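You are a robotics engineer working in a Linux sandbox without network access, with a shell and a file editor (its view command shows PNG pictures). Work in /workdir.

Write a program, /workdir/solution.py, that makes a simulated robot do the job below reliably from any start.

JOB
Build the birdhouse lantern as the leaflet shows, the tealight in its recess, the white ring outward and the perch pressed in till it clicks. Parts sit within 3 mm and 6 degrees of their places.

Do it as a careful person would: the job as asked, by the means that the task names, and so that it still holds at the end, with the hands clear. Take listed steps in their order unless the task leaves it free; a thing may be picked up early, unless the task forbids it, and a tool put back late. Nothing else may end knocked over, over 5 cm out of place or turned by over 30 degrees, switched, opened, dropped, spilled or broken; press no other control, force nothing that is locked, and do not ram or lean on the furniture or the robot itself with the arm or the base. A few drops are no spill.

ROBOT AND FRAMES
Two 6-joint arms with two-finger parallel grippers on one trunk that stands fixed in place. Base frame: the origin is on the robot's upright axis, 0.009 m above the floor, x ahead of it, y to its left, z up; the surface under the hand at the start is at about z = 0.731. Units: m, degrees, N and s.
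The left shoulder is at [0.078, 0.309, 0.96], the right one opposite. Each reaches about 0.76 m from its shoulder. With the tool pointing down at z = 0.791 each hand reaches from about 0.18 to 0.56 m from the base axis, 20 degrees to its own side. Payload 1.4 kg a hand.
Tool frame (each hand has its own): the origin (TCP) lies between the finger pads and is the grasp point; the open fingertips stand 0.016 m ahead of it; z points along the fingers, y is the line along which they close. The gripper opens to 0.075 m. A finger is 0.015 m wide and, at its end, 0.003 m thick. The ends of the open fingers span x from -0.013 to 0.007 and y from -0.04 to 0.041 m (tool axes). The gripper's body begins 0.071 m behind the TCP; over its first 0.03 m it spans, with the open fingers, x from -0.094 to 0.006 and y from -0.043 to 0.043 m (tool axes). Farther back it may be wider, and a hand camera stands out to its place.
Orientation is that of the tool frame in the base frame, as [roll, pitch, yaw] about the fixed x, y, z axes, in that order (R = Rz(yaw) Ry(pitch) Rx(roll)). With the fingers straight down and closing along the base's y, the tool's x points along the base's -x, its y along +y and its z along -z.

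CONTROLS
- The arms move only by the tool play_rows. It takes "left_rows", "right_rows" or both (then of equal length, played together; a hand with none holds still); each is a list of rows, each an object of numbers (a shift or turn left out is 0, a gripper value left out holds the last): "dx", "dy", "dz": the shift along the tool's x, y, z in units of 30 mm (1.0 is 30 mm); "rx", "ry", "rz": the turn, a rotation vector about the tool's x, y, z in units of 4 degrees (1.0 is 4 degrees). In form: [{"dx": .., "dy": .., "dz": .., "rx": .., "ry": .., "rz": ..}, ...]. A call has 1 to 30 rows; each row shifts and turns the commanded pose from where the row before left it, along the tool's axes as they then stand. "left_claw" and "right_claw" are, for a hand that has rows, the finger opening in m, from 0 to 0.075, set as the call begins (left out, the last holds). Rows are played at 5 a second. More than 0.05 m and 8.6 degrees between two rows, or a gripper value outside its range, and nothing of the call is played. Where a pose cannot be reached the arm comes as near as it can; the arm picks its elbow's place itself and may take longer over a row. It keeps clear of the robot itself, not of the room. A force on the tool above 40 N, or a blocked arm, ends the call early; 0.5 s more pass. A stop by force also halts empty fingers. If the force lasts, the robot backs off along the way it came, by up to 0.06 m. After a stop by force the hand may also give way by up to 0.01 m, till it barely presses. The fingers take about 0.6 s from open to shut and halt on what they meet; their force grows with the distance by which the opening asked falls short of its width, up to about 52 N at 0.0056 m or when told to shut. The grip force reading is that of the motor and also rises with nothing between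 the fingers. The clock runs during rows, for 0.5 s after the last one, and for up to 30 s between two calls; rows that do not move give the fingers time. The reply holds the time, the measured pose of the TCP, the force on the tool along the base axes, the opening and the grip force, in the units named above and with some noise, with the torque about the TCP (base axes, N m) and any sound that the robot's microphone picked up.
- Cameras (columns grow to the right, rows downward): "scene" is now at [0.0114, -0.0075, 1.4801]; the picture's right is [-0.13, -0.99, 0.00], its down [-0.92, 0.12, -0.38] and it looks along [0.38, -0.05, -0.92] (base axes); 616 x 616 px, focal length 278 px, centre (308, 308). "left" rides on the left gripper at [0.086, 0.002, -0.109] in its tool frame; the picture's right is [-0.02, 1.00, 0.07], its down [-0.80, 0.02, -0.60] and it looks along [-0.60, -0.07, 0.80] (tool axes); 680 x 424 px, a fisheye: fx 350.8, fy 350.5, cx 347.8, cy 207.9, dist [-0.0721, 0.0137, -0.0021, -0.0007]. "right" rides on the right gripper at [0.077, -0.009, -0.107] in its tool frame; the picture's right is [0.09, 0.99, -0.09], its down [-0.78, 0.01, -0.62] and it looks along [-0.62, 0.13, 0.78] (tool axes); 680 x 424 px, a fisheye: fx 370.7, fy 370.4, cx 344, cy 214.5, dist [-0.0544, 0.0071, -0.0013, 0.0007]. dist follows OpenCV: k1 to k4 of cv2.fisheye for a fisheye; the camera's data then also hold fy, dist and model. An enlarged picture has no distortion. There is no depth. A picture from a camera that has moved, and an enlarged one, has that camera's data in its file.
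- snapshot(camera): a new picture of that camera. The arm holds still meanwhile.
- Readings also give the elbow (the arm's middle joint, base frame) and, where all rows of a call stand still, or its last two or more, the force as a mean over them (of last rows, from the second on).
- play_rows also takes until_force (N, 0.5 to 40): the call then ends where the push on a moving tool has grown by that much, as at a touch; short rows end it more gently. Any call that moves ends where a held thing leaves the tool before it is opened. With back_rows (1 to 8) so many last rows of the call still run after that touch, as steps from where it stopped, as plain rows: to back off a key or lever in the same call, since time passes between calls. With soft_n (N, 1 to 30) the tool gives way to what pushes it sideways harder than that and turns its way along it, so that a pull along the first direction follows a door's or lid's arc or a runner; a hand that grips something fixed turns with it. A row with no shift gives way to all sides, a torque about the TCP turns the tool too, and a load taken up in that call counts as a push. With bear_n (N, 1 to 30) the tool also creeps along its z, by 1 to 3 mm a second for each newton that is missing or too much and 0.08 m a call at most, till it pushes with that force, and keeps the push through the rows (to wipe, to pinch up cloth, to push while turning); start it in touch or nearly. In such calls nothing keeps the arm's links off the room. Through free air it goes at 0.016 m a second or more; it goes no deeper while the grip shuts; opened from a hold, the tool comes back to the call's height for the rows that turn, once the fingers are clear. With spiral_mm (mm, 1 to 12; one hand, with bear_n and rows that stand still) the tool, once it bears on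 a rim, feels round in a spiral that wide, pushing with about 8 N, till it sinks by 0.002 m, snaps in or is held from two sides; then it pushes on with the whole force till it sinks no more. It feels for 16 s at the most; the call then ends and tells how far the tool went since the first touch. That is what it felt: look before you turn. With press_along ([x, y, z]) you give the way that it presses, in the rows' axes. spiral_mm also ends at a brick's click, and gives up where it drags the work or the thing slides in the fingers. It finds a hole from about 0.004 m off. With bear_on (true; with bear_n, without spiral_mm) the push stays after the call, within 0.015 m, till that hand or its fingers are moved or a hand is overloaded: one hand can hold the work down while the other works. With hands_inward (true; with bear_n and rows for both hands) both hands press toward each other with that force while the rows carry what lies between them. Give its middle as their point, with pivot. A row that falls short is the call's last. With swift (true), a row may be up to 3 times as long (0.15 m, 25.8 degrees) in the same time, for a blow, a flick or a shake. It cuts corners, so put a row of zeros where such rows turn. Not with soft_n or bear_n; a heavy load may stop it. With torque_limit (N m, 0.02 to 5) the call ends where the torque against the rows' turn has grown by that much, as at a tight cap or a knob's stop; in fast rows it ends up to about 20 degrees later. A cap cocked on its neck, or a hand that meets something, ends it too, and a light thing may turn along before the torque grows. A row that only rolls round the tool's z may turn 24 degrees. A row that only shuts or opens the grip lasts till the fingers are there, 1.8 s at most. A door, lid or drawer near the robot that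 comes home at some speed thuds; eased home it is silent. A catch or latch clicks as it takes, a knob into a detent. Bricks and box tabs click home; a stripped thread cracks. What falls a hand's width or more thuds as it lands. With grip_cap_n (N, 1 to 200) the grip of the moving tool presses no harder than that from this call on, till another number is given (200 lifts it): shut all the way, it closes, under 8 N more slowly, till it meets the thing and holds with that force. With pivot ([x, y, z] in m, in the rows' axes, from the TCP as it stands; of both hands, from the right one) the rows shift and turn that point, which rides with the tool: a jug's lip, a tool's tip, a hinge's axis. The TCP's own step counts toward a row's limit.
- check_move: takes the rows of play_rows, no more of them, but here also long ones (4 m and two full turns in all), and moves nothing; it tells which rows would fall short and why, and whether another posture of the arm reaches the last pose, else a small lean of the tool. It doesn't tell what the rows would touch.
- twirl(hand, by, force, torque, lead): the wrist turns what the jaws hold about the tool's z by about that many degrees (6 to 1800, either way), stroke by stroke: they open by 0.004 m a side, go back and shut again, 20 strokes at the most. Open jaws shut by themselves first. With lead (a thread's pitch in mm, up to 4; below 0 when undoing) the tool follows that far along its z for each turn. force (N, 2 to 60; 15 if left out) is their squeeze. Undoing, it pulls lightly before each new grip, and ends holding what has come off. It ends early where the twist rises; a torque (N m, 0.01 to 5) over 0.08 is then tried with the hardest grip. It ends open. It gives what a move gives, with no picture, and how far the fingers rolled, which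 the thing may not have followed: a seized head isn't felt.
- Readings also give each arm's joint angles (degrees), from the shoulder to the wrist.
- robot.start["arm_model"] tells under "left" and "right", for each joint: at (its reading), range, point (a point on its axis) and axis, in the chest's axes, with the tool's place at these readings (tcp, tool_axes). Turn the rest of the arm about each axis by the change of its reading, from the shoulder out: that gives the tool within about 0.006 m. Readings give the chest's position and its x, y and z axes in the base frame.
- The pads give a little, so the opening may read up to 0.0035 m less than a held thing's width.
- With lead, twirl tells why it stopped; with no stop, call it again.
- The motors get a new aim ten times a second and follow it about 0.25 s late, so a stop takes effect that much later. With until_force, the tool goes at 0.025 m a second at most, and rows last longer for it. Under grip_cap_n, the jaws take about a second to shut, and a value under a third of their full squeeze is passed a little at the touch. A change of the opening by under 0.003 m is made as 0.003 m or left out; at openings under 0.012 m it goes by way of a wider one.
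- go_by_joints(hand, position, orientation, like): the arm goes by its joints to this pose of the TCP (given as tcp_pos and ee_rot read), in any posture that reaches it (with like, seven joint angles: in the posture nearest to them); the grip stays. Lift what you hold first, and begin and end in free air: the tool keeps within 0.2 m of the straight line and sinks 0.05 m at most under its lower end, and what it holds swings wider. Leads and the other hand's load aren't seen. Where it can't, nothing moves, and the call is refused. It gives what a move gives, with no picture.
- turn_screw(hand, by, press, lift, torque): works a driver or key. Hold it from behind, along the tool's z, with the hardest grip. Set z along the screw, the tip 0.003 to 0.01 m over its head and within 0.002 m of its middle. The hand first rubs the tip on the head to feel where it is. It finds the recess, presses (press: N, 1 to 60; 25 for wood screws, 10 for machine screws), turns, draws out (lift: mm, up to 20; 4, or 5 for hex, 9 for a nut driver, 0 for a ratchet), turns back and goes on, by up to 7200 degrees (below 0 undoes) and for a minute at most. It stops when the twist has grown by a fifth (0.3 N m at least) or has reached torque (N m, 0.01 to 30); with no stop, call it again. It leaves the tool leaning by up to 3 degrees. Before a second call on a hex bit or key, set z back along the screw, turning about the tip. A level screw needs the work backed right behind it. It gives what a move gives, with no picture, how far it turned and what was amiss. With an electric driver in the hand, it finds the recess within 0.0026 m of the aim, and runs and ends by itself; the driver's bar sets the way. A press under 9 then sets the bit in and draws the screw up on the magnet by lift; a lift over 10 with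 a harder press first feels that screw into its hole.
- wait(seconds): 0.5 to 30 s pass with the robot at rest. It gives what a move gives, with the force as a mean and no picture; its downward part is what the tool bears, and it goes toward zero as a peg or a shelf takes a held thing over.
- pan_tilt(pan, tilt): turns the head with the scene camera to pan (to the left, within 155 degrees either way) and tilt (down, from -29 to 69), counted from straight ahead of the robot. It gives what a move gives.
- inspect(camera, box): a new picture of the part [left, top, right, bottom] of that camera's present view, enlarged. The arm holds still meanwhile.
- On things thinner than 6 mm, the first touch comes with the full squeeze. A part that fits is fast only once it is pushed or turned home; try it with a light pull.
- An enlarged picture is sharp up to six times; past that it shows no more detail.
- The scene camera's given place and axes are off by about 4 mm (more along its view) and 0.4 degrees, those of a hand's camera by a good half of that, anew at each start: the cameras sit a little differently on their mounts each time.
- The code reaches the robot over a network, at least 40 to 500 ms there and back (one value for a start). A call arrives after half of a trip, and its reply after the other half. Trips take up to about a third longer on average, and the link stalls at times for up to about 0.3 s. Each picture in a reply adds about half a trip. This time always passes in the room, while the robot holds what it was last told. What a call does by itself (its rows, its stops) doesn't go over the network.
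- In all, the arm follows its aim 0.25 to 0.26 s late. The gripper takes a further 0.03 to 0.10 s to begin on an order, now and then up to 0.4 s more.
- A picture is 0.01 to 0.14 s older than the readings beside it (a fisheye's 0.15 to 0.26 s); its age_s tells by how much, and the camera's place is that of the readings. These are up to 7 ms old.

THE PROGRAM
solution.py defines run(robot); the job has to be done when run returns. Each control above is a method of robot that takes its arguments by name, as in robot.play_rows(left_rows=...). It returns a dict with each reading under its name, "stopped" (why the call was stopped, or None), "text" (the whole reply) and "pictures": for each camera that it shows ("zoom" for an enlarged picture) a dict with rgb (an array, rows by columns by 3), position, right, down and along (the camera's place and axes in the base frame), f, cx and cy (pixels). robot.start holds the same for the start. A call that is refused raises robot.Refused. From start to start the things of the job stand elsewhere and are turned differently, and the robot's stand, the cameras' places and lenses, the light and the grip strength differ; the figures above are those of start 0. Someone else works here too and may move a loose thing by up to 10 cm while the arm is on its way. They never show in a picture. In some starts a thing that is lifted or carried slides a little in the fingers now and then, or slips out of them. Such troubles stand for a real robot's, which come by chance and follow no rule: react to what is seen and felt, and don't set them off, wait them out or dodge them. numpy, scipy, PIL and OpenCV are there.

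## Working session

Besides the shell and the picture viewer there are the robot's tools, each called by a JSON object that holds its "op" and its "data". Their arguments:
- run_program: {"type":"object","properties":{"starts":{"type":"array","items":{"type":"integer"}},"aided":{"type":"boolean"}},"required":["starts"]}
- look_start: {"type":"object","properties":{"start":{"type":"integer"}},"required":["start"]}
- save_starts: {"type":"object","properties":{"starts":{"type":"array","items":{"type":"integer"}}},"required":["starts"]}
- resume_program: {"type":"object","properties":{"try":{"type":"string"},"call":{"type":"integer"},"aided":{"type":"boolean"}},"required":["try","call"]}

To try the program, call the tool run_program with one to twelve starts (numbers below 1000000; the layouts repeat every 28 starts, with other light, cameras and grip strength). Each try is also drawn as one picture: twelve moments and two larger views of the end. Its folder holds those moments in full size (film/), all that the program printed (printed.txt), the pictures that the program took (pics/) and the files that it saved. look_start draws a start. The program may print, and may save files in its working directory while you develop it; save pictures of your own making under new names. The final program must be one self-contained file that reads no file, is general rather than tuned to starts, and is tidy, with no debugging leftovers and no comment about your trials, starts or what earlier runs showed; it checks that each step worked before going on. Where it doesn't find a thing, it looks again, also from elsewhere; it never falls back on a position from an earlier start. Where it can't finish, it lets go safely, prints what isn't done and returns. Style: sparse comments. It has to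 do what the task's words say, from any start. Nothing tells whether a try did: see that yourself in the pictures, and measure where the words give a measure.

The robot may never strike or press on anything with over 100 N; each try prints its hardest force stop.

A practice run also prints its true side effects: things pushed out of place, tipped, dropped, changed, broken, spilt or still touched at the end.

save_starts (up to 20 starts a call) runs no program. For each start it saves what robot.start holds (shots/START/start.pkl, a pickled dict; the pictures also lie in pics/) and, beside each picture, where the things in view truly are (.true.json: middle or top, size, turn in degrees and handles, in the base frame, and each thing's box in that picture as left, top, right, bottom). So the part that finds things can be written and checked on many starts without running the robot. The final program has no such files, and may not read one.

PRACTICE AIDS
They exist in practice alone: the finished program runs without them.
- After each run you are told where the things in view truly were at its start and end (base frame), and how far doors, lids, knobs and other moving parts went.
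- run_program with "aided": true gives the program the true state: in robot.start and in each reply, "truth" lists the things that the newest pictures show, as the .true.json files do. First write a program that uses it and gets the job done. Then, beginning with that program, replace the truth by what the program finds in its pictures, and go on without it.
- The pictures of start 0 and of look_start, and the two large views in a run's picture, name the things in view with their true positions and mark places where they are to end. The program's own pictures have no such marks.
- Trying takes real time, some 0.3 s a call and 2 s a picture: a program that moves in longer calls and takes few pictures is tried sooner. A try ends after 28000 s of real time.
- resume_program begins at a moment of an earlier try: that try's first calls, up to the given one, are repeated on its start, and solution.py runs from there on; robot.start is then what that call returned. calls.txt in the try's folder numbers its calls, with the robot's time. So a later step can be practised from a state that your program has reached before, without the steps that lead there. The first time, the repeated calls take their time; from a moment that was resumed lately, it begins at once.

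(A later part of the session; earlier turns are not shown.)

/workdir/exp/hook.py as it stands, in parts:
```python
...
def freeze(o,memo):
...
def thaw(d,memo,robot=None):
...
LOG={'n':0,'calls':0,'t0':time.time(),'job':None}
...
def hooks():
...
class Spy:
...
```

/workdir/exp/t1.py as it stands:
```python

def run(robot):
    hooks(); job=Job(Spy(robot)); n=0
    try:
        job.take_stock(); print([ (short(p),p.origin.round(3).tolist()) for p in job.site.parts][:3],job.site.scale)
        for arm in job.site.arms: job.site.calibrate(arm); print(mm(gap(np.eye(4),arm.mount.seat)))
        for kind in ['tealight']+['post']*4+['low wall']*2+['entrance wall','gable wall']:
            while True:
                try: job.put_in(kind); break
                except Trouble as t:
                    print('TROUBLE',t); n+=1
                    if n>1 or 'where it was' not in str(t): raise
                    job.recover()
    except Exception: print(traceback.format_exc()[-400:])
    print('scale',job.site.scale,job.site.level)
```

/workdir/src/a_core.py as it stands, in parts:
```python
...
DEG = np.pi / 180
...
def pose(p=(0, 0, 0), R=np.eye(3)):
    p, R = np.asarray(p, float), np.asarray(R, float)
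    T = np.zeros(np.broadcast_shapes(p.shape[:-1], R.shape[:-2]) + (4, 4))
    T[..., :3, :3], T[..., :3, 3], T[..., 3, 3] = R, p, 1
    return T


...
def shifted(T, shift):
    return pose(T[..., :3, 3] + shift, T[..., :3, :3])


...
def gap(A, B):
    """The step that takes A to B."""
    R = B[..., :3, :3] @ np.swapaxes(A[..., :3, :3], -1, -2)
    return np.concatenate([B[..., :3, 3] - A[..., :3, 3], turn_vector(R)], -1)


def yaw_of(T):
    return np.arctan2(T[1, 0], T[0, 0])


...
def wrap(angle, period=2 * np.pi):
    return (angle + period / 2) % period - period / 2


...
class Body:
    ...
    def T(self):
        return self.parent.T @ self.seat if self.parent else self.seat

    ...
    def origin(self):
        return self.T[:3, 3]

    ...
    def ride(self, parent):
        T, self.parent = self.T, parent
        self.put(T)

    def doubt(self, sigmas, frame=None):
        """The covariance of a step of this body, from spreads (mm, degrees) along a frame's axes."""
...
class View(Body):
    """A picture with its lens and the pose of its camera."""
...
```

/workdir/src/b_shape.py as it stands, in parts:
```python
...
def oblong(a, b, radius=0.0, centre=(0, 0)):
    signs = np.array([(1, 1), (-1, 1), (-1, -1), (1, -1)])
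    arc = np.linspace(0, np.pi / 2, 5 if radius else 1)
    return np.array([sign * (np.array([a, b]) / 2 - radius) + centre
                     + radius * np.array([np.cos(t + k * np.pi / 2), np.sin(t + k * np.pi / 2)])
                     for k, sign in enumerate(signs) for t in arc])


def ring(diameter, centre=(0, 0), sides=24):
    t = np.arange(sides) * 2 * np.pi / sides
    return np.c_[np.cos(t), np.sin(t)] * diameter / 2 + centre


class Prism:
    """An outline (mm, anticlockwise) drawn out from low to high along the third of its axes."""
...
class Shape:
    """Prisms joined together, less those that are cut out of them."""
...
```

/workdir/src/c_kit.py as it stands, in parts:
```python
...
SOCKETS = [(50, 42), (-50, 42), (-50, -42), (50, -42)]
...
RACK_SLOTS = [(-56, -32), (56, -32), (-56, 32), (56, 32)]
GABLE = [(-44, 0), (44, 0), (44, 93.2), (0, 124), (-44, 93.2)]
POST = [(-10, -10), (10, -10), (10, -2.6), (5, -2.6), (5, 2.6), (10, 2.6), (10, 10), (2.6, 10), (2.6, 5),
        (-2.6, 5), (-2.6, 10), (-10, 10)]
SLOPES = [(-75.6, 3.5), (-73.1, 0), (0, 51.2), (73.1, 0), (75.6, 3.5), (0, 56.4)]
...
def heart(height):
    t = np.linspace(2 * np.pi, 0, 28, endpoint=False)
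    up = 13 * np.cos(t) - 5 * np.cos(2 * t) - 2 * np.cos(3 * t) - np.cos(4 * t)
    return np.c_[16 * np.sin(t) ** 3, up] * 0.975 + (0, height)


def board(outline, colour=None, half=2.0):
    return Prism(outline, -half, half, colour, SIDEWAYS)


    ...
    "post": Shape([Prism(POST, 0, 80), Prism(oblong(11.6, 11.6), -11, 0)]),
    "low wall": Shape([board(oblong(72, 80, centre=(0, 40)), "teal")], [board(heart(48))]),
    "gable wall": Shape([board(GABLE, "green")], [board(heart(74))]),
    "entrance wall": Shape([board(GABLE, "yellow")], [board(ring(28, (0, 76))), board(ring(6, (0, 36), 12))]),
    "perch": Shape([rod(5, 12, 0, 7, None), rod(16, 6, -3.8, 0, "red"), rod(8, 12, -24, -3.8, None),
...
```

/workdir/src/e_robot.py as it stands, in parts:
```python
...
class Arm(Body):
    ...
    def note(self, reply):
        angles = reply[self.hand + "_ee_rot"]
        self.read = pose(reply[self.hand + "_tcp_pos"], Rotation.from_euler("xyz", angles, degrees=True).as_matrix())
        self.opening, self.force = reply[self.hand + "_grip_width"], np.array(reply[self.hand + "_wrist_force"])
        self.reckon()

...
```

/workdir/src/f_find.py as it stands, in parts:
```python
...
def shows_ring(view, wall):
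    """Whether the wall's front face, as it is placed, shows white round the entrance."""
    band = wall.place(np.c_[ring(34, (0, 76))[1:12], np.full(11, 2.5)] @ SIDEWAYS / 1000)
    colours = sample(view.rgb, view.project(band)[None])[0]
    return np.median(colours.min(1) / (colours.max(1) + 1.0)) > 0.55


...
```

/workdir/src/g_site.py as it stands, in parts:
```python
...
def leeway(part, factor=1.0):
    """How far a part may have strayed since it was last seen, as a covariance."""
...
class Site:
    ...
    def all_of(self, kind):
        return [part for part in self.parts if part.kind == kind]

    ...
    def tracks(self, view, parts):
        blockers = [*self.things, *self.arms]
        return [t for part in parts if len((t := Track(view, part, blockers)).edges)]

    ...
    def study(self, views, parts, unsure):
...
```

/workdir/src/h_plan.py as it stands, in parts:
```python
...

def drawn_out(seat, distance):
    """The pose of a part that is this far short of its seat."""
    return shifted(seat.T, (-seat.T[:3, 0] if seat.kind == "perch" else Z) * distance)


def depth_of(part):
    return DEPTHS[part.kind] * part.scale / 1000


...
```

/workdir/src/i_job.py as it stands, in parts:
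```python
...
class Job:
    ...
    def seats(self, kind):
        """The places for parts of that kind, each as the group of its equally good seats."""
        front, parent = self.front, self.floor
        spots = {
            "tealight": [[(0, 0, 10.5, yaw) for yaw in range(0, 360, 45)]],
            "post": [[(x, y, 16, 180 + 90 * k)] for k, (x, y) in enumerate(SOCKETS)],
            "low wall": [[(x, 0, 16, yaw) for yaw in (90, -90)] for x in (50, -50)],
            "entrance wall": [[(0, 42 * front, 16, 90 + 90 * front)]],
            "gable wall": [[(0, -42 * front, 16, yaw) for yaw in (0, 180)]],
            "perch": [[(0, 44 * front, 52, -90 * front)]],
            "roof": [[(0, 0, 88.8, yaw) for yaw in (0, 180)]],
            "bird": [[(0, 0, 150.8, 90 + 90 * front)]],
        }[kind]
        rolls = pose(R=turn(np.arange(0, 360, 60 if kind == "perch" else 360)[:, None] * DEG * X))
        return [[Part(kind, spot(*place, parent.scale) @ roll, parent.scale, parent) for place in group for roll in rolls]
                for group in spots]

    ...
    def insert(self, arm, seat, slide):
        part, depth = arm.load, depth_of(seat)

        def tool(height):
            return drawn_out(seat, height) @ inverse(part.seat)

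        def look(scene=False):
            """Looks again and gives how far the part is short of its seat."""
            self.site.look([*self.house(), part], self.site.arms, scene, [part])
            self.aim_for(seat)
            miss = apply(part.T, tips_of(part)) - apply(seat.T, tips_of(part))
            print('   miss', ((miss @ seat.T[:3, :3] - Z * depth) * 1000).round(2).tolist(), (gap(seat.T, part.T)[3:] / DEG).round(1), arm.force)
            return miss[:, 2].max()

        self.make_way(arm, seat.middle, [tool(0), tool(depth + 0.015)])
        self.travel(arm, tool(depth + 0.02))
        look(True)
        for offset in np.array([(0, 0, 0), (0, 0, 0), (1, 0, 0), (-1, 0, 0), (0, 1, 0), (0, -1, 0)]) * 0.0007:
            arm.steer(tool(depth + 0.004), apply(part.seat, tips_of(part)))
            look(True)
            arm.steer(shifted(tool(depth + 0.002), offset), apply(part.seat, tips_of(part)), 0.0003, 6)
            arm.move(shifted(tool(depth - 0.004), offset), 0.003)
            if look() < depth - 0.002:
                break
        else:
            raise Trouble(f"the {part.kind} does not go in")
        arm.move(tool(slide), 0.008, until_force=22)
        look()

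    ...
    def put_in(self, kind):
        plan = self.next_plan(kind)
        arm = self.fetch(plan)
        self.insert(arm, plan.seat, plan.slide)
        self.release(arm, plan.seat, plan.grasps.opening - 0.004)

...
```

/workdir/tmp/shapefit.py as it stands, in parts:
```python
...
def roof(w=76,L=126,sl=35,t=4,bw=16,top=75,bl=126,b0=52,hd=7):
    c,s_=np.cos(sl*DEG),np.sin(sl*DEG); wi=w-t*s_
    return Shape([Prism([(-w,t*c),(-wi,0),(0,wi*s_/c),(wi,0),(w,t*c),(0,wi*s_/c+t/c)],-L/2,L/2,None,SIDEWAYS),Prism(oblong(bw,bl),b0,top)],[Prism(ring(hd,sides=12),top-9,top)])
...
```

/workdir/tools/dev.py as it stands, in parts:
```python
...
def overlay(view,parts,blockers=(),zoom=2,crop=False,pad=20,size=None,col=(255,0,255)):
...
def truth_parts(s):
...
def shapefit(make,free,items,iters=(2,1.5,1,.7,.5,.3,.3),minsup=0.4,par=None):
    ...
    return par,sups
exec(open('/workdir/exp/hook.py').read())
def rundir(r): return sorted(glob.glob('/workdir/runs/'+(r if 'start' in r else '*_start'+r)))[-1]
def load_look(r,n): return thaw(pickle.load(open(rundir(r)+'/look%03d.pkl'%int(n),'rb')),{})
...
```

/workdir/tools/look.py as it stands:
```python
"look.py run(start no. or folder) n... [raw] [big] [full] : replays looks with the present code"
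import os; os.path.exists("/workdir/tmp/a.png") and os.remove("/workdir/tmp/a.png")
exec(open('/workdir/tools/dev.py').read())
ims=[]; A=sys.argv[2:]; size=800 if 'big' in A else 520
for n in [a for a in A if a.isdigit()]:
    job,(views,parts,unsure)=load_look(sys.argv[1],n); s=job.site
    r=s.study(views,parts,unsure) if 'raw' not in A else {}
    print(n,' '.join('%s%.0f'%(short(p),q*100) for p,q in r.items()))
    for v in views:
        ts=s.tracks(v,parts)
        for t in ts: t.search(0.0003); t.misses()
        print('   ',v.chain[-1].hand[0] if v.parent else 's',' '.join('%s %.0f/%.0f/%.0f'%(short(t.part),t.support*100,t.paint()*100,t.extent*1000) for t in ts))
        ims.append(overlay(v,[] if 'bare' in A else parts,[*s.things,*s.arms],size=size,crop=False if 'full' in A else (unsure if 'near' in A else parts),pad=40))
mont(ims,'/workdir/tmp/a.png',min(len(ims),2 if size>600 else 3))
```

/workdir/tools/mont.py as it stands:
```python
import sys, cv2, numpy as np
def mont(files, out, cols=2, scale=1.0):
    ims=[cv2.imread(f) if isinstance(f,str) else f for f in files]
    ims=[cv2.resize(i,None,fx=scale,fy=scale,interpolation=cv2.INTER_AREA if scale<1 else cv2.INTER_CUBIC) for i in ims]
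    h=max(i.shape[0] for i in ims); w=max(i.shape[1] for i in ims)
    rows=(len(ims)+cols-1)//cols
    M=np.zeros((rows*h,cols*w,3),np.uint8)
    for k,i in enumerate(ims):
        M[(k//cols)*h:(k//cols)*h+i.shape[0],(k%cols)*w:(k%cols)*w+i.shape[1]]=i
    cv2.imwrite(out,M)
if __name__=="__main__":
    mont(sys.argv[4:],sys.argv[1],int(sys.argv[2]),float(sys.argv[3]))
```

```bash
cd /workdir && grep -v '^ L\|grip c' $(ls -d runs/*_start19 | tail -1)/log.txt | cut -c1-150 | head -90
```

```text
[('flo', [0.27, 0.038, 0.74]), ('roo', [0.26, 0.235, 0.74]), ('walR', [0.51, -0.18, 0.74])] 0.9761077938710989
[-2.8 0.9 -1.6 | -0.3 -0.0 -0.2]
[0.1 -0.2 -2.5 | -0.2 0.1 -0.1]
PLAN c17 t47 cpu23 tealight 0.2 left [[0.0, 0.0, 12.0]] pitch 0 0 skew 0 slide 0.003 [0. 0.]
   miss [[-4.7, 1.53, 23.98]] [ 1.3 -1.4 -3. ] [-0.6  0.9  0.6]
   miss [[-0.09, -0.07, 4.69]] [ 0.2 -0.3 -0.3] [-0.7  0.3  1. ]
   miss [[-0.9, 0.35, -3.07]] [-0.1  0.1  0.3] [0.1 0.3 1.1]
   miss [[-0.19, -0.83, -3.89]] [ 0.4 -0.   0.2] [ 1.1 -3.2 -0.9]
   placed 0.6650013171541949 [ 0.2  0.3  0.3  0.2  0.  -0. ]
PLAN c55 t100 cpu26 post 0.0 left [[0.0, 0.0, 68.0]] pitch 0 0 skew 0 slide 0 [49. 41.]
   miss [[-0.89, -2.29, 22.48]] [-0.2  0.1 -0.6] [-2.5  2.4 -1. ]
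   miss [[-0.59, -0.23, 4.08]] [0.3 0.4 0. ] [-1.4  2.1  0.6]
   miss [[-0.32, -0.27, -2.42]] [-0.1 -0.2 -0.2] [ 0.  -0.5 -0.2]
   miss [[-0.4, -0.2, -9.19]] [-0.3 -0.1 -0.9] [-0.2  0.7  1.2]
   placed 0.88137803278487 [ 0.7  1.  -0.  -0.1  0.   0.1]
PLAN c87 t157 cpu28 post 0.0 left [[0.0, 0.0, 69.0]] pitch 0 0 skew 0 slide 0 [ 49. -41.]
   miss [[2.84, 3.59, 19.57]] [ 0.   1.1 -0.7] [ 3.8 -4.1 -0.4]
   miss [[-1.0, -1.95, 4.83]] [-0.1 -0.4  0.5] [-3.   2.3  0.4]
   miss [[0.23, 0.08, -0.55]] [-0.1 -0.1 -0.1] [ 3.2 -4.1  5.8]
   miss [[0.06, -0.11, 3.42]] [0.  0.1 0. ] [-0.3  0.2 -1.2]
   miss [[-0.01, -0.15, -4.78]] [-0.1 -0.2  0.1] [ 0.6 -0.3 -0.1]
   miss [[-0.04, -0.1, -10.68]] [0.2 0.2 0.1] [-2.8  3.2  0.8]
   placed 0.9154459022234887 [ 0.1  0.1  0.  -0.1 -0.   0.3]
PLAN c139 t232 cpu32 post 0.0 left [[0.0, 0.0, 69.0]] pitch 0 0 skew 0 slide 0 [-49. -41.]
   miss [[-4.52, 8.53, 11.34]] [ 2.7  0.7 -0.3] [-0.8 -0.2  1. ]
   miss [[1.24, -1.27, 0.35]] [ 0.8 -0.1  0. ] [-1.   2.  -0.5]
   miss [[-0.18, -0.17, -3.39]] [ 0.   0.2 -0.3] [-0.2  0.1  1. ]
   miss [[-0.2, 1.54, -10.71]] [1.1 0.3 0.1] [ 0.  -0.2  1.3]
   placed 0.9525573469725949 [-0.2  0.3  0.   0.   0.1  0.1]
PLAN c176 t300 cpu34 post 0.0 left [[0.0, 0.0, 69.0]] pitch -10 -10 skew 0 slide 0 [-49.  41.]
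   miss [[-1.82, 0.87, 22.99]] [-0.1  0.1  0.4] [-0.1  0.2  0.2]
   miss [[-0.99, 0.96, 2.46]] [ 0.1 -0.1 -0.4] [-0.4  0.8 -1.1]
   miss [[0.21, -0.3, -3.23]] [-0.1  0.3 -0.1] [-0.8  1.1  0.7]
   miss [[0.17, -0.06, -10.56]] [-0.1  0.2  0.2] [-0.7  0.7  1.1]
   placed 0.9815160010599134 [ 0.  -0.2  0.   0.   0.  -0. ]
PLAN c211 t365 cpu38 low wall 0.1 right [[0.0, 0.0, 69.0]] pitch 10 10 skew 0 slide 0 [49.  0.]
   miss [[-3.31, 1.14, 13.16], [-3.31, 1.69, 12.17]] [-0.8 -0.5  0.5] [ 2.7  3.2 -0.2]
   miss [[0.23, -0.16, 4.59], [0.23, -0.46, 4.58]] [-0.  -0.  -0.2] [-2.3 -2.4 -1. ]
   miss [[-0.15, -0.21, -3.45], [-0.15, -0.38, -3.31]] [ 0.1 -0.1 -0.1] [1.8 2.8 0.3]
   miss [[4.17, -1.47, -79.34], [4.11, -1.05, -76.63]] [ 2.3 -0.6  0.3] [-0.2 -0.2  1.2]
   placed 0.8192552581623324 [ 0.8  4.6 -0.  -0.  -0.4  0.2]
PLAN c250 t446 cpu41 low wall 0.2 right [[0.0, 0.0, 69.0]] pitch 10 10 skew 0 slide 0 [-49.   0.]
   miss [[-8.54, -2.53, 15.68], [-8.58, -2.02, 13.39]] [-1.9 -0.9  0.4] [ 0.2 -0.5  1.5]
   miss [[-1.23, 0.23, 2.52], [-1.23, 0.2, 1.75]] [-0.7 -0.1 -0. ] [0.8 2.1 0.8]
   miss [[-0.03, 0.18, -2.06], [-0.03, 0.09, -1.69]] [ 0.3  0.  -0.1] [1.4 1.7 0.4]
   miss [[-0.6, -0.24, 3.5], [-0.6, -0.31, 3.21]] [-0.3  0.1 -0.1] [ 1.5  4.3 -1.1]
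   miss [[0.47, 0.26, -3.81], [0.47, 0.07, -3.55]] [ 0.2  0.1 -0.2] [ 0.2 -0.4  1.3]
   miss [[-0.7, -1.6, -78.54], [-0.7, -2.15, -78.62]] [-0.  -1.1 -0.5] [-0.9 -0.7  2.3]
   placed 0.8981405668035891 [ 1.1 -0.4  0.1  0.1 -0.6 -0.5]
PLAN c301 t553 cpu46 entrance wall 0.9 right [[0.0, 0.0, 104.0]] pitch 20 20 skew 0 slide 0 [ 0. 41.]
   miss [[5.06, 4.2, 11.12], [5.04, 4.54, 12.91]] [-1.9  1.1  0.3] [-0.4 -0.3 -1.4]
   miss [[0.56, 0.36, 3.88], [0.56, 0.36, 3.82]] [-0.2 -0.1 -0. ] [ 0.1  0.3 -0.1]
   miss [[-0.37, -0.89, -0.83], [-0.37, -0.8, -0.88]] [ 0.  -0.   0.1] [-0.5  0.1  1. ]
   miss [[0.06, 0.18, 2.7], [0.06, 0.19, 2.65]] [-0.1 -0.   0. ] [ 0.6  0.1 -2.2]
   miss [[0.4, 0.56, -2.55], [0.4, 0.56, -2.47]] [-0.   0.1  0. ] [0.3 0.5 3.7]
   miss [[-2.99, 0.66, -72.05], [-2.99, 0.93, -73.01]] [ 0.  -0.7  0.2] [-0.4  0.7 15. ]
   placed 0.8746837126567484 [ 1.  -0.6  0.2 -0.1  0.   0.2]
PLAN c352 t676 cpu51 gable wall 0.0 right [[0.0, 0.0, 104.0]] pitch 10 10 skew 0 slide 0 [  0. -41.]
   miss [[-3.28, -1.27, 20.04], [-3.28, -1.22, 19.14]] [-1.1  0.6  0. ] [ 1.3  1.2 -0.1]
   miss [[1.83, 0.59, 5.14], [1.83, 0.59, 5.57]] [ 0.1 -0.3  0. ] [-0.6 -2.8 -1.7]
   miss [[0.18, 0.36, -2.92], [0.18, 0.33, -3.09]] [ 0.1  0.1 -0. ] [-0.6 -0.7  0.6]
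   miss [[0.11, -0.6, -78.25], [0.11, -0.87, -78.63]] [-0.1  0.3 -0.2] [-0.1  0.2  2.6]
   placed 0.9142284621279381 [0.4 0.5 0.2 0.5 0.1 0.4]
scale 0.9839989502798315 0.73399416731138
```

```bash
cd /workdir && cp -r src /workdir/old/src_v1 && grep '^ L' runs/023_start19/log.txt | tail -n 17 | cut -c1-250; ls runs/023_start19/film
```

```text
 L53 c301 lr flo95 low90 low64 pos96 pos96 pos96 pos99 tea64 low[1.1 -0.4 0.1 | 0.0 -0.7 -0.5]
 L54 c305 sr walR89 gab73 ent94 r[-0.2 -1.1 2.5 | -0.2 0.2 -0.3] walR[-0.8 0.2 1.0 | 0.0 -0.0 -0.0] ent[-0.0 -0.3 0.1 | -0.1 -0.0 -0.2]
 L55 c313 r ent*88 ent*[-2.3 0.7 1.7 | -0.4 -0.9 -0.2]
 L56 c317 slr flo97 low89 low87 pos95 pos93 pos96 pos98 tea69 ent*90 r[-1.4 -1.5 -3.8 | -1.6 -0.5 -0.2] ent*[3.6 -0.2 4.5 | -0.1 1.2 -0.1]
 L57 c322 slr flo96 low89 low85 pos96 pos96 pos96 pos98 tea70 ent*91 ent*[0.2 0.2 0.2 | -0.0 -0.0 0.0]
 L58 c331 lr flo96 low91 low75 pos91 pos96 pos97 pos83 tea67 ent*88 ent*[-0.0 -0.2 -0.2 | 0.1 0.0 -0.0]
 L59 c336 slr flo95 low91 low83 pos97 pos96 pos95 pos98 tea70 ent*90 ent*[0.1 0.2 0.0 | -0.0 -0.1 0.1]
 L60 c345 lr flo96 low91 low73 pos89 pos97 pos96 pos83 tea66 ent*88 ent*[0.4 -0.2 -0.5 | 0.0 0.1 -0.1]
 L61 c348 lr flo92 low24 low55 pos54 pos75 pos46 pos53 tea64 ent*82 flo[0.9 1.7 -0.1 | -0.0 0.0 0.0] low[-0.1 1.2 -0.0 | -0.0 1.4 0.1] pos[-1.2 0.1 0.0 | -0.0 -0.0 1.2] ent*[-2.1 -0.1 1.8 | 0.2 -0.4 0.1]
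 L62 c352 lr flo97 ent87 low91 low64 pos93 pos94 pos93 pos86 tea65 r[0.9 -2.2 -2.0 | -0.4 0.4 -0.3] flo[-1.0 -1.8 -0.2 | 0.0 -0.0 -0.1] ent[1.0 -0.7 0.2 | -0.1 0.0 0.2]
 L63 c356 sr walR89 gab77 r[0.5 -1.6 2.0 | 0.3 -0.2 -0.2] gab[-0.2 -0.9 0.2 | -0.6 0.0 -0.1]
 L64 c362 r gab*71 gab*[-0.8 0.6 2.1 | -0.3 -0.6 -0.2]
 L65 c366 slr flo96 ent96 low91 low85 pos97 pos95 pos98 pos94 tea60 gab*69 r[-1.7 -1.9 -1.0 | -1.3 -0.2 -0.1] gab*[0.9 -0.2 0.7 | -0.1 0.5 -0.0]
 L66 c372 slr flo96 ent97 low91 low87 pos97 pos96 pos98 pos96 tea64 gab*77 gab*[-0.3 0.1 -0.4 | -0.0 -0.1 0.0]
 L67 c381 lr flo95 ent72 low91 low74 pos96 pos95 pos98 pos94 tea55 gab*77 gab*[0.0 -0.1 0.0 | -0.0 0.0 -0.0]
 L68 c384 lr flo94 ent69 low91 low73 pos91 pos97 pos97 pos86 tea54 gab*90 r[1.2 -2.1 0.2 | -0.3 -0.0 -0.5] gab*[0.6 0.4 0.5 | -0.1 0.3 0.2]
 L69 c388 lr flo96 gab91 ent69 low91 low70 pos92 pos96 pos98 pos95 tea52 gab[0.4 0.5 0.2 | 0.5 0.1 0.4]
00_0s.png
01_40s.png
02_72s.png
03_99s.png
04_127s.png
05_160s.png
06_209s.png
07_260s.png
08_322s.png
09_397s.png
10_491s.png
11_589s.png
```

```bash
cd /workdir && python tools/look.py 19 59 61 | cut -c1-220
```

```text
59 flo95 low90 low82 pos97 pos96 pos95 pos98 tea70 ent*89
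    s flo 98/97/509 low 97/66/318 low 86/93/241 pos 100/100/170 pos 95/100/127 pos 86/100/165 pos 100/100/288 tea 97/56/218 ent* 95/93/285
    l flo 91/95/566 low 98/100/51 low 84/15/113 pos 99/100/155 pos 97/100/453 pos 97/100/231 pos 79/100/270 tea 89/62/155 ent* 77/100/434
    r flo 97/100/260 low 81/89/186 low 74/99/303 pos 90/100/82 pos 99/100/199 pos 87/100/119 pos 83/100/423 tea 94/52/197 ent* 97/89/240
61 flo93 low22 low56 pos58 pos77 pos47 pos53 tea64 ent*83
    l flo 93/97/424 low 62/0/51 low 47/46/22 pos 64/100/154 pos 26/100/301 pos 46/100/228 ent* 66/92/403
    r flo 95/100/276 low 24/0/333 low 62/85/336 pos 25/100/255 pos 84/100/221 pos 49/100/183 pos 54/100/479 tea 85/67/107 ent* 89/89/173
```

View /workdir/tmp/a.png

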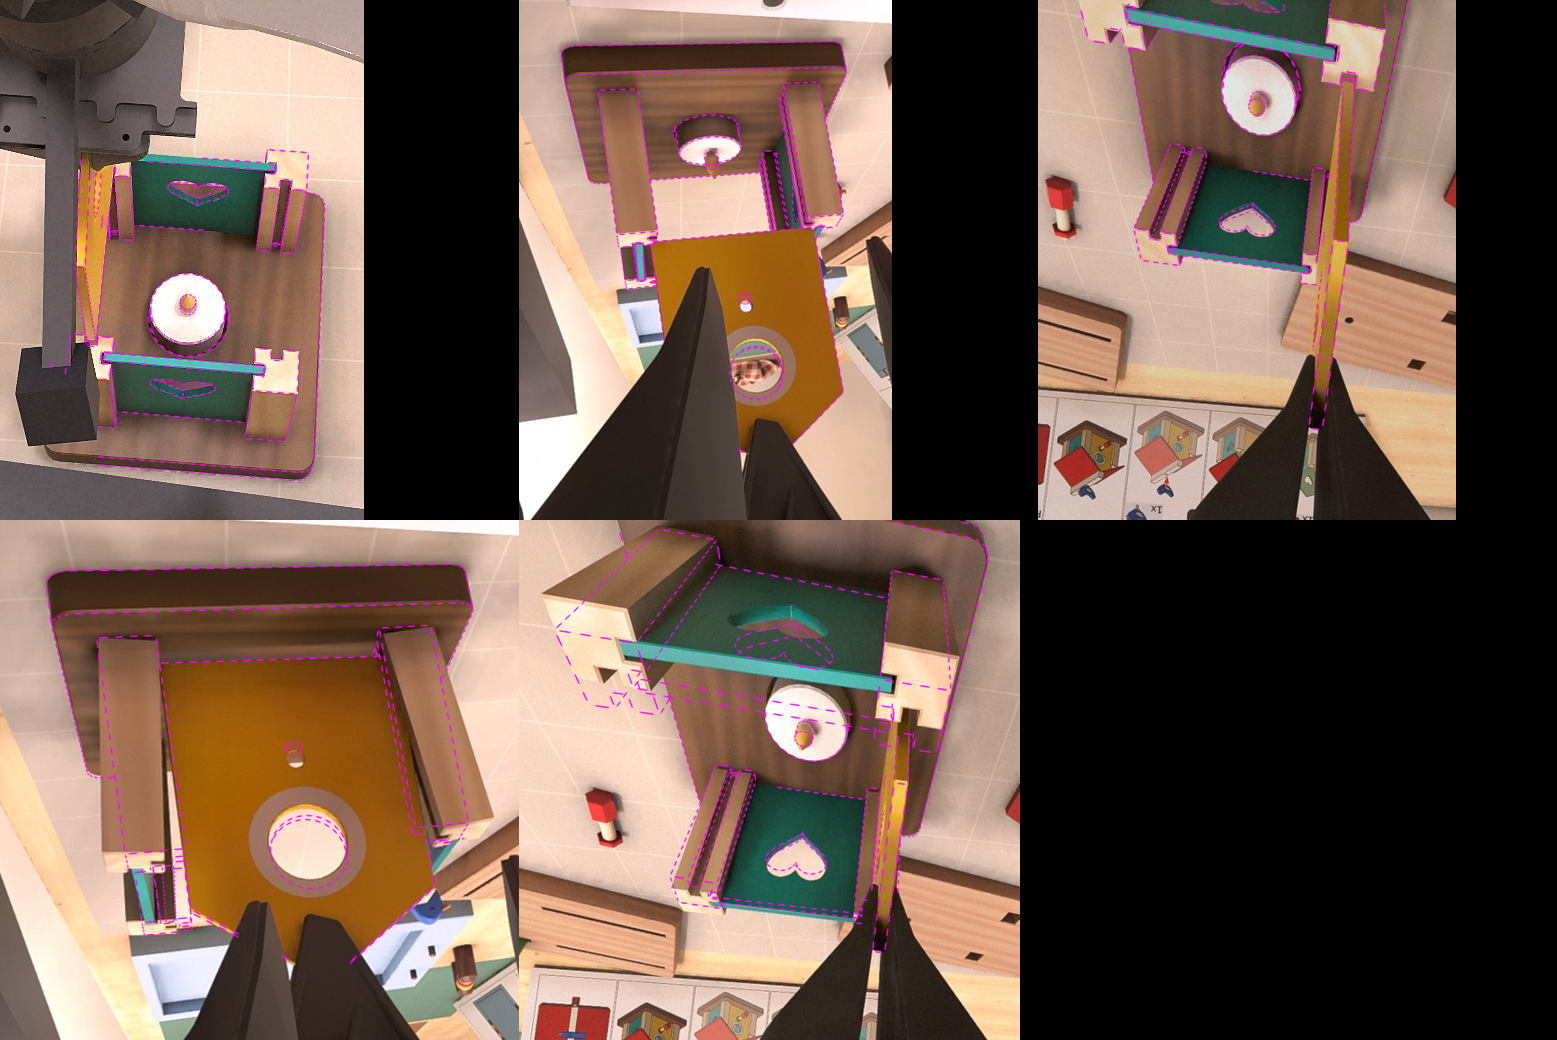

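```bash
cd /workdir && cat > tmp/x.py <<'E'
exec(open('/workdir/tools/dev.py').read())
ims=[]
for n in (60,61,62):
    job,(views,parts,unsure)=load_look('19',n); s=job.site; s.study(views,parts,unsure)
    ps=[p for p in parts if p.kind=='post' and p.seat[1,3]>0]
    for v in views: ims.append(cv2.convertScaleAbs(overlay(v,[],size=520,crop=ps,pad=25),alpha=1.25))
mont(ims[::2]+ims[1::2],'tmp/a.png',3)
E
python tmp/x.py
```

```text
(no output)
```

View /workdir/tmp/a.png

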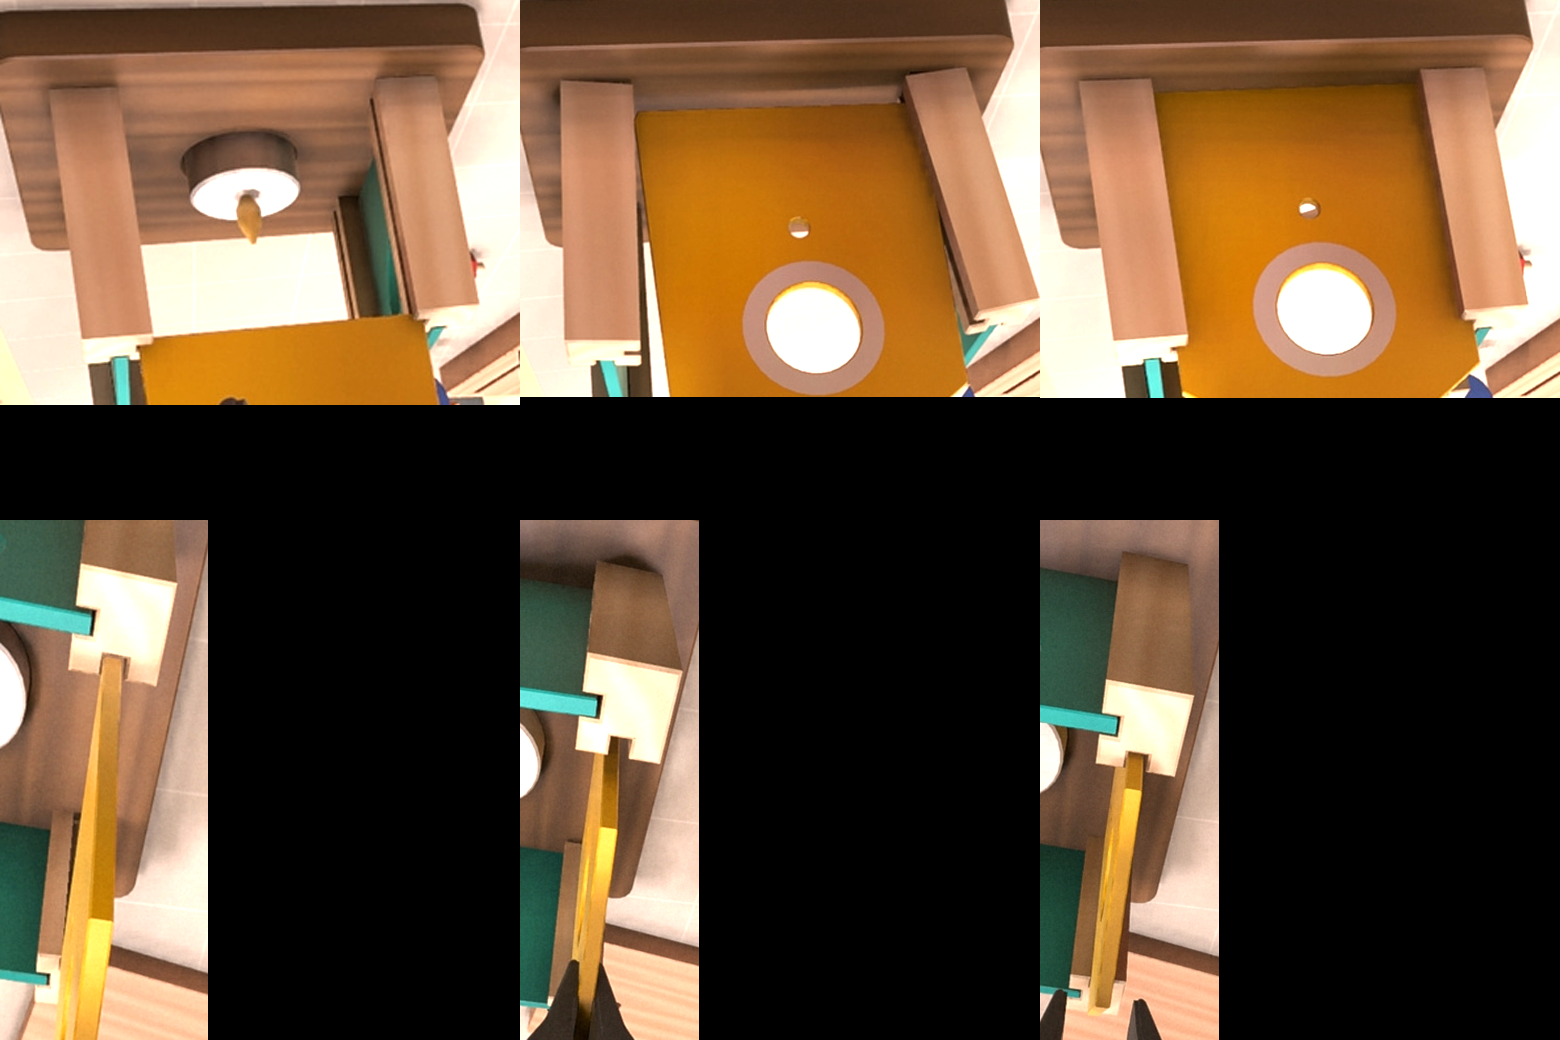

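```bash
cd /workdir && cat >> tools/dev.py <<'E'
def look_items(run,ns,kinds,joint=False,least=0.15):
    "items for shapefit from saved looks"
    items=[]
    for n in ns:
        job,(views,parts,unsure)=load_look(run,n); s=job.site; s.study(views,parts,unsure); B=[*s.things,*s.arms]
        if joint:
            for v in views: v.ride(None)
            items.append(([(v,p,B) for v in views for p in parts],{**{v:v.doubt([3,3,3,1,1,1]) for v in views},**{p:leeway(p) for p in parts}})); continue
        for v in views:
            for t in s.tracks(v,[p for p in parts if p.kind in kinds]):
                if t.extent>least:
                    w=View(v.rgb,v.T,v.f,v.centre,v.dist); items.append(([(w,t.part,B)],{w:w.doubt([3,3,3,.4,.4,.4],t.part.T)}))
    return items
E
cat > tmp/x.py <<'E'
exec(open('/workdir/tools/dev.py').read())
def make(sh=93.2,top=124,hd=28,hz=73.5,pd=6,pz=40,gz=74,gs=1.0,lz=48,ls=1.0,lw=72,lh=80,th=2,gw=44,ph=80,g=2.6,gd=5):
    G=[(-gw, 0), (gw, 0), (gw, sh), (0, top), (-gw, sh)]
    P=[(-10, -10), (10, -10), (10, -g), (gd, -g), (gd, g), (10, g), (10, 10), (g, 10), (g, gd),(-g, gd), (-g, 10), (-10, 10)]
    return {'entrance wall':Shape([board(G,'yellow',th)],[board(ring(hd,(0,hz)),None,th),board(ring(pd,(0,pz),12),None,th)]),
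      'gable wall':Shape([board(G,'green',th)],[board(heart(0)*(1+(gs-1)/15)+(0,gz),None,th)]),
      'low wall':Shape([board(oblong(lw,lh,centre=(0,lh/2)),'teal',th)],[board(heart(0)*(1+(ls-1)/15)+(0,lz),None,th)]),
      'post': Shape([Prism(P, 0, ph), Prism(oblong(11.6, 11.6), -11, 0)])}
it=look_items('19',[47,53,56,57,62,65,66,69],[],True)
shapefit(make,'',it,(2,2,1.5,1,.7,.5,.3,.3))
job,(views,parts,unsure)=load_look('19',65); s=job.site; s.study(views,parts,unsure)
ims=[overlay(v,unsure,[*s.things,*s.arms],size=400,crop=unsure) for v in views[1:2]]
job,(views,parts,unsure)=load_look('19',17); s=job.site; s.study(views,parts,unsure)
ims+=[overlay(v,unsure,[*s.things,*s.arms],size=500,crop=unsure) for v in views[2:]]
ims+=[overlay(v,s.all_of('tealight'),[*s.things,*s.arms],size=400,crop=True) for v in views[2:]]
mont(ims,'tmp/a.png',3)
E
python tmp/x.py
```

```text
sh=93.00(0.10) top=123.90(0.11) hd=28.53(0.10) hz=71.93(0.09) pd=6.24(0.22) pz=40.05(0.17) gz=67.77(0.24) gs=1.81(0.18) lz=47.74(0.10) ls=2.52(0.07) lw=73.17(0.15) lh=79.78(0.10) th=1.96(0.01) gw=44.08(0.05) ph=79.69(0.05) g=2.49(0.02) gd=5.45(0.05) [0.97 0.95 0.94 0.94 0.94 0.96 0.97 0.96]
```

View /workdir/tmp/a.png

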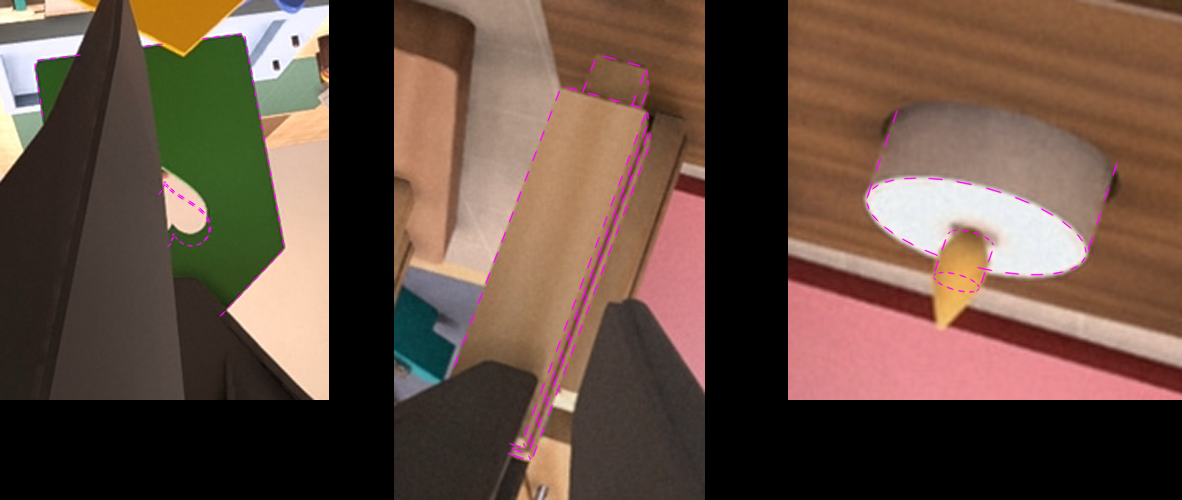

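```bash
cd /workdir && python - <<'E'
p='src/c_kit.py'; s=open(p).read()
s=s.replace("GABLE = [(-44, 0), (44, 0), (44, 93.2), (0, 124), (-44, 93.2)]","GABLE = [(-44, 0), (44, 0), (44, 93.1), (0, 124), (-44, 93.1)]")
s=s.replace("""POST = [(-10, -10), (10, -10), (10, -2.6), (5, -2.6), (5, 2.6), (10, 2.6), (10, 10), (2.6, 10), (2.6, 5),
        (-2.6, 5), (-2.6, 10), (-10, 10)]""","""POST = [(-10, -10), (10, -10), (10, -2.5), (5.4, -2.5), (5.4, 2.5), (10, 2.5), (10, 10), (2.5, 10), (2.5, 5.4),
        (-2.5, 5.4), (-2.5, 10), (-10, 10)]""")
s=s.replace("up] * 0.975 +","up] * 1.06 +").replace("heart(74)","heart(68)").replace("ring(28, (0, 76))), board(ring(6, (0, 36), 12)","ring(28.4, (0, 72))), board(ring(6.2, (0, 40), 12)").replace("oblong(72, 80,","oblong(72.4, 80,")
open(p,'w').write(s)
p='src/f_find.py'; s=open(p).read()
s=s.replace("ring(34, (0, 76))","ring(36, (0, 72))")
open(p,'w').write(s)
p='src/i_job.py'; s=open(p).read()
a=s.index("        front, parent = self.front, self.floor"); b=s.index("        rolls = pose(")
s=s[:a]+'''        front, (wall,), (roof,) = self.front, self.site.all_of("entrance wall"), self.site.all_of("roof")
        parent = {"perch": wall, "bird": roof}.get(kind, self.floor)
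        spots = {
            "tealight": [[(0, 0, 10.5, yaw) for yaw in range(0, 360, 45)]],
            "post": [[(x, y, 16, 180 + 90 * k)] for k, (x, y) in enumerate(SOCKETS)],
            "low wall": [[(x, 0, 16, yaw) for yaw in (90, -90)] for x in (50, -50)],
            "entrance wall": [[(0, 42 * front, 16, 90 + 90 * front)]],
            "gable wall": [[(0, -42 * front, 16, yaw) for yaw in (0, 180)]],
            "perch": [[(0, -2, 40, 90)]],
            "roof": [[(0, 0, 88.8, yaw) for yaw in (0, 180)]],
            "bird": [[(0, 0, 62, 0 if wall.T[:3, 0] @ roof.T[:3, 0] > 0 else 180)]],
        }[kind]
'''+s[b:]
s=s.replace("""            print('   miss', ((miss @ seat.T[:3, :3] - Z * depth) * 1000).round(2).tolist(), (gap(seat.T, part.T)[3:] / DEG).round(1), arm.force)
            return miss[:, 2].max()""","""            print('   miss', (((miss - way * depth) @ frame) * 1000).round(1).tolist(), (gap(seat.T, part.T)[3:] @ frame / DEG).round(1), (arm.force @ frame).round())
            return (miss @ way).max()""")
s=s.replace("""        part, depth = arm.load, depth_of(seat)

        def tool""","""        part, depth, way = arm.load, depth_of(seat), way_out(seat)
        frame = np.column_stack([np.cross(Z, way), Z, way]) if part.kind == "perch" else seat.T[:3, :3]

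        def tool""")
s=s.replace("shifted(tool(depth + 0.002), offset)","shifted(tool(depth + 0.002), frame @ offset)").replace("shifted(tool(depth - 0.004), offset)","shifted(tool(depth - 0.004), frame @ offset)").replace("tool(depth + 0.02))","tool(depth + 0.025))")
open(p,'w').write(s)
p='src/h_plan.py'; s=open(p).read()
s=s.replace('''def drawn_out(seat, distance):''','''def way_out(seat):
    return -seat.T[:3, 0] if seat.kind == "perch" else Z


def drawn_out(seat, distance):''').replace('shifted(seat.T, (-seat.T[:3, 0] if seat.kind == "perch" else Z) * distance)','shifted(seat.T, way_out(seat) * distance)')
open(p,'w').write(s)
p='exp/hook.py'; s=open(p).read()
s+='''def resumed(robot,path):
    o=thaw(pickle.load(open('/workdir/runs/'+path,'rb')),{},Spy(robot)); job=o[0] if isinstance(o,tuple) else o; LOG['job']=job
    for a in job.site.arms: a.note(robot.start)
    return job
def dump_end(job): pickle.dump(freeze(job,{}),open('end.pkl','wb')); print('END calls',LOG['calls'],'scale %.3f level %.4f'%(job.site.scale,job.site.level))
'''
open(p,'w').write(s)
open('exp/t2.py','w').write('''
def run(robot):
    hooks(); job=resumed(robot,'023_start19/look069.pkl')
    try:
        for kind in ['perch','roof','bird']: job.put_in(kind)
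    except Exception: print(traceback.format_exc()[-400:])
    dump_end(job)
''')
E
tools/build.sh src/*.py exp/hook.py exp/t2.py; python - <<'E'
exec(open('/workdir/tools/dev.py').read())
print(' | '.join('%d: %.2f %.2f %d'%(s,*truth_parts(s)[0]['floor'].origin[:2],wrap(yaw_of(truth_parts(s)[0]['floor'].T)/DEG,180)) for s in range(28)))
E
```

```text
1762 solution.py
0: 0.31 -0.11 -10 | 1: 0.31 0.07 8 | 2: 0.43 -0.04 68 | 3: 0.44 -0.11 -88 | 4: 0.35 -0.04 14 | 5: 0.37 -0.01 86 | 6: 0.47 -0.08 40 | 7: 0.49 -0.00 86 | 8: 0.47 -0.01 -11 | 9: 0.49 0.29 11 | 10: 0.49 0.05 -88 | 11: 0.52 -0.15 60 | 12: 0.49 0.11 -82 | 13: 0.39 0.05 -15 | 14: 0.49 0.12 14 | 15: 0.50 -0.07 63 | 16: 0.41 0.10 56 | 17: 0.37 -0.15 2 | 18: 0.52 -0.06 -28 | 19: 0.27 0.03 3 | 20: 0.53 -0.09 -21 | 21: 0.52 -0.08 46 | 22: 0.43 0.01 3 | 23: 0.48 0.04 62 | 24: 0.46 -0.07 -46 | 25: 0.50 -0.07 50 | 26: 0.34 -0.02 88 | 27: 0.34 -0.04 -17
```

{"op": "resume_program", "data": {"try": "023_start19", "call": 388}}

```text
start 19: the program ran to its end; ended at 761 s after 111 calls; force stops 0; side effects: none; picture: runs/024_start19/film.png
truly, at the start (base frame, m): birdhouse floor middle [0.273, 0.034, 0.742], turned -177.0 degrees; corner post middle [0.419, 0.256, 0.783], turned -89.0 degrees; corner post middle [0.483, 0.248, 0.783], turned -1.0 degrees; corner post middle [0.411, 0.197, 0.783], turned 178.0 degrees; corner post middle [0.476, 0.189, 0.783], turned 173.0 degrees; entrance wall middle [0.556, -0.139, 0.8], turned -103.0 degrees; low wall middle [0.494, -0.125, 0.778], turned 77.0 degrees; low wall middle [0.47, -0.233, 0.778], turned 77.0 degrees; gable wall middle [0.531, -0.247, 0.8], turned -103.0 degrees; roof middle [0.262, 0.232, 0.771], turned 88.0 degrees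; wooden bird middle [0.4, -0.235, 0.758], turned 10.0 degrees; battery tealight middle [0.447, -0.017, 0.752], turned 122.0 degrees; perch middle [0.386, -0.095, 0.741], turned -98.0 degrees; napkin holder middle [0.366, -0.484, 0.748], turned -85.0 degrees; post rack middle [0.441, 0.174, 0.742], turned -97.0 degrees; warp roller middle [0.296, 0.398, 0.749], turned -17.0 degrees
truly, at the end (base frame, m): birdhouse floor middle [0.273, 0.033, 0.742], turned -177.0 degrees; corner post middle [0.226, -0.011, 0.783], turned -177.0 degrees; corner post middle [0.32, 0.077, 0.783], turned 4.0 degrees; corner post middle [0.221, 0.072, 0.783], turned 93.0 degrees; corner post middle [0.325, -0.005, 0.783], turned -86.0 degrees; entrance wall middle [0.271, 0.074, 0.811], turned -177.0 degrees; low wall middle [0.323, 0.036, 0.789], turned 94.0 degrees; low wall middle [0.224, 0.03, 0.789], turned 94.0 degrees; gable wall middle [0.276, -0.009, 0.811], turned -177.0 degrees; roof middle [0.257, 0.232, 0.771], turned 88.0 degrees; wooden bird middle [0.293, 0.015, 0.763], turned 178.0 degrees; battery tealight middle [0.272, 0.034, 0.763], turned -52.0 degrees; perch middle [0.245, 0.105, 0.75], turned 75.0 degrees; warp roller middle [0.296, 0.398, 0.749], turned -17.0 degrees; warp roller middle [0.202, 0.441, 0.749], turned 13.0 degrees; spring comb middle [0.377, 0.43, 0.75], turned 5.0 degrees
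```

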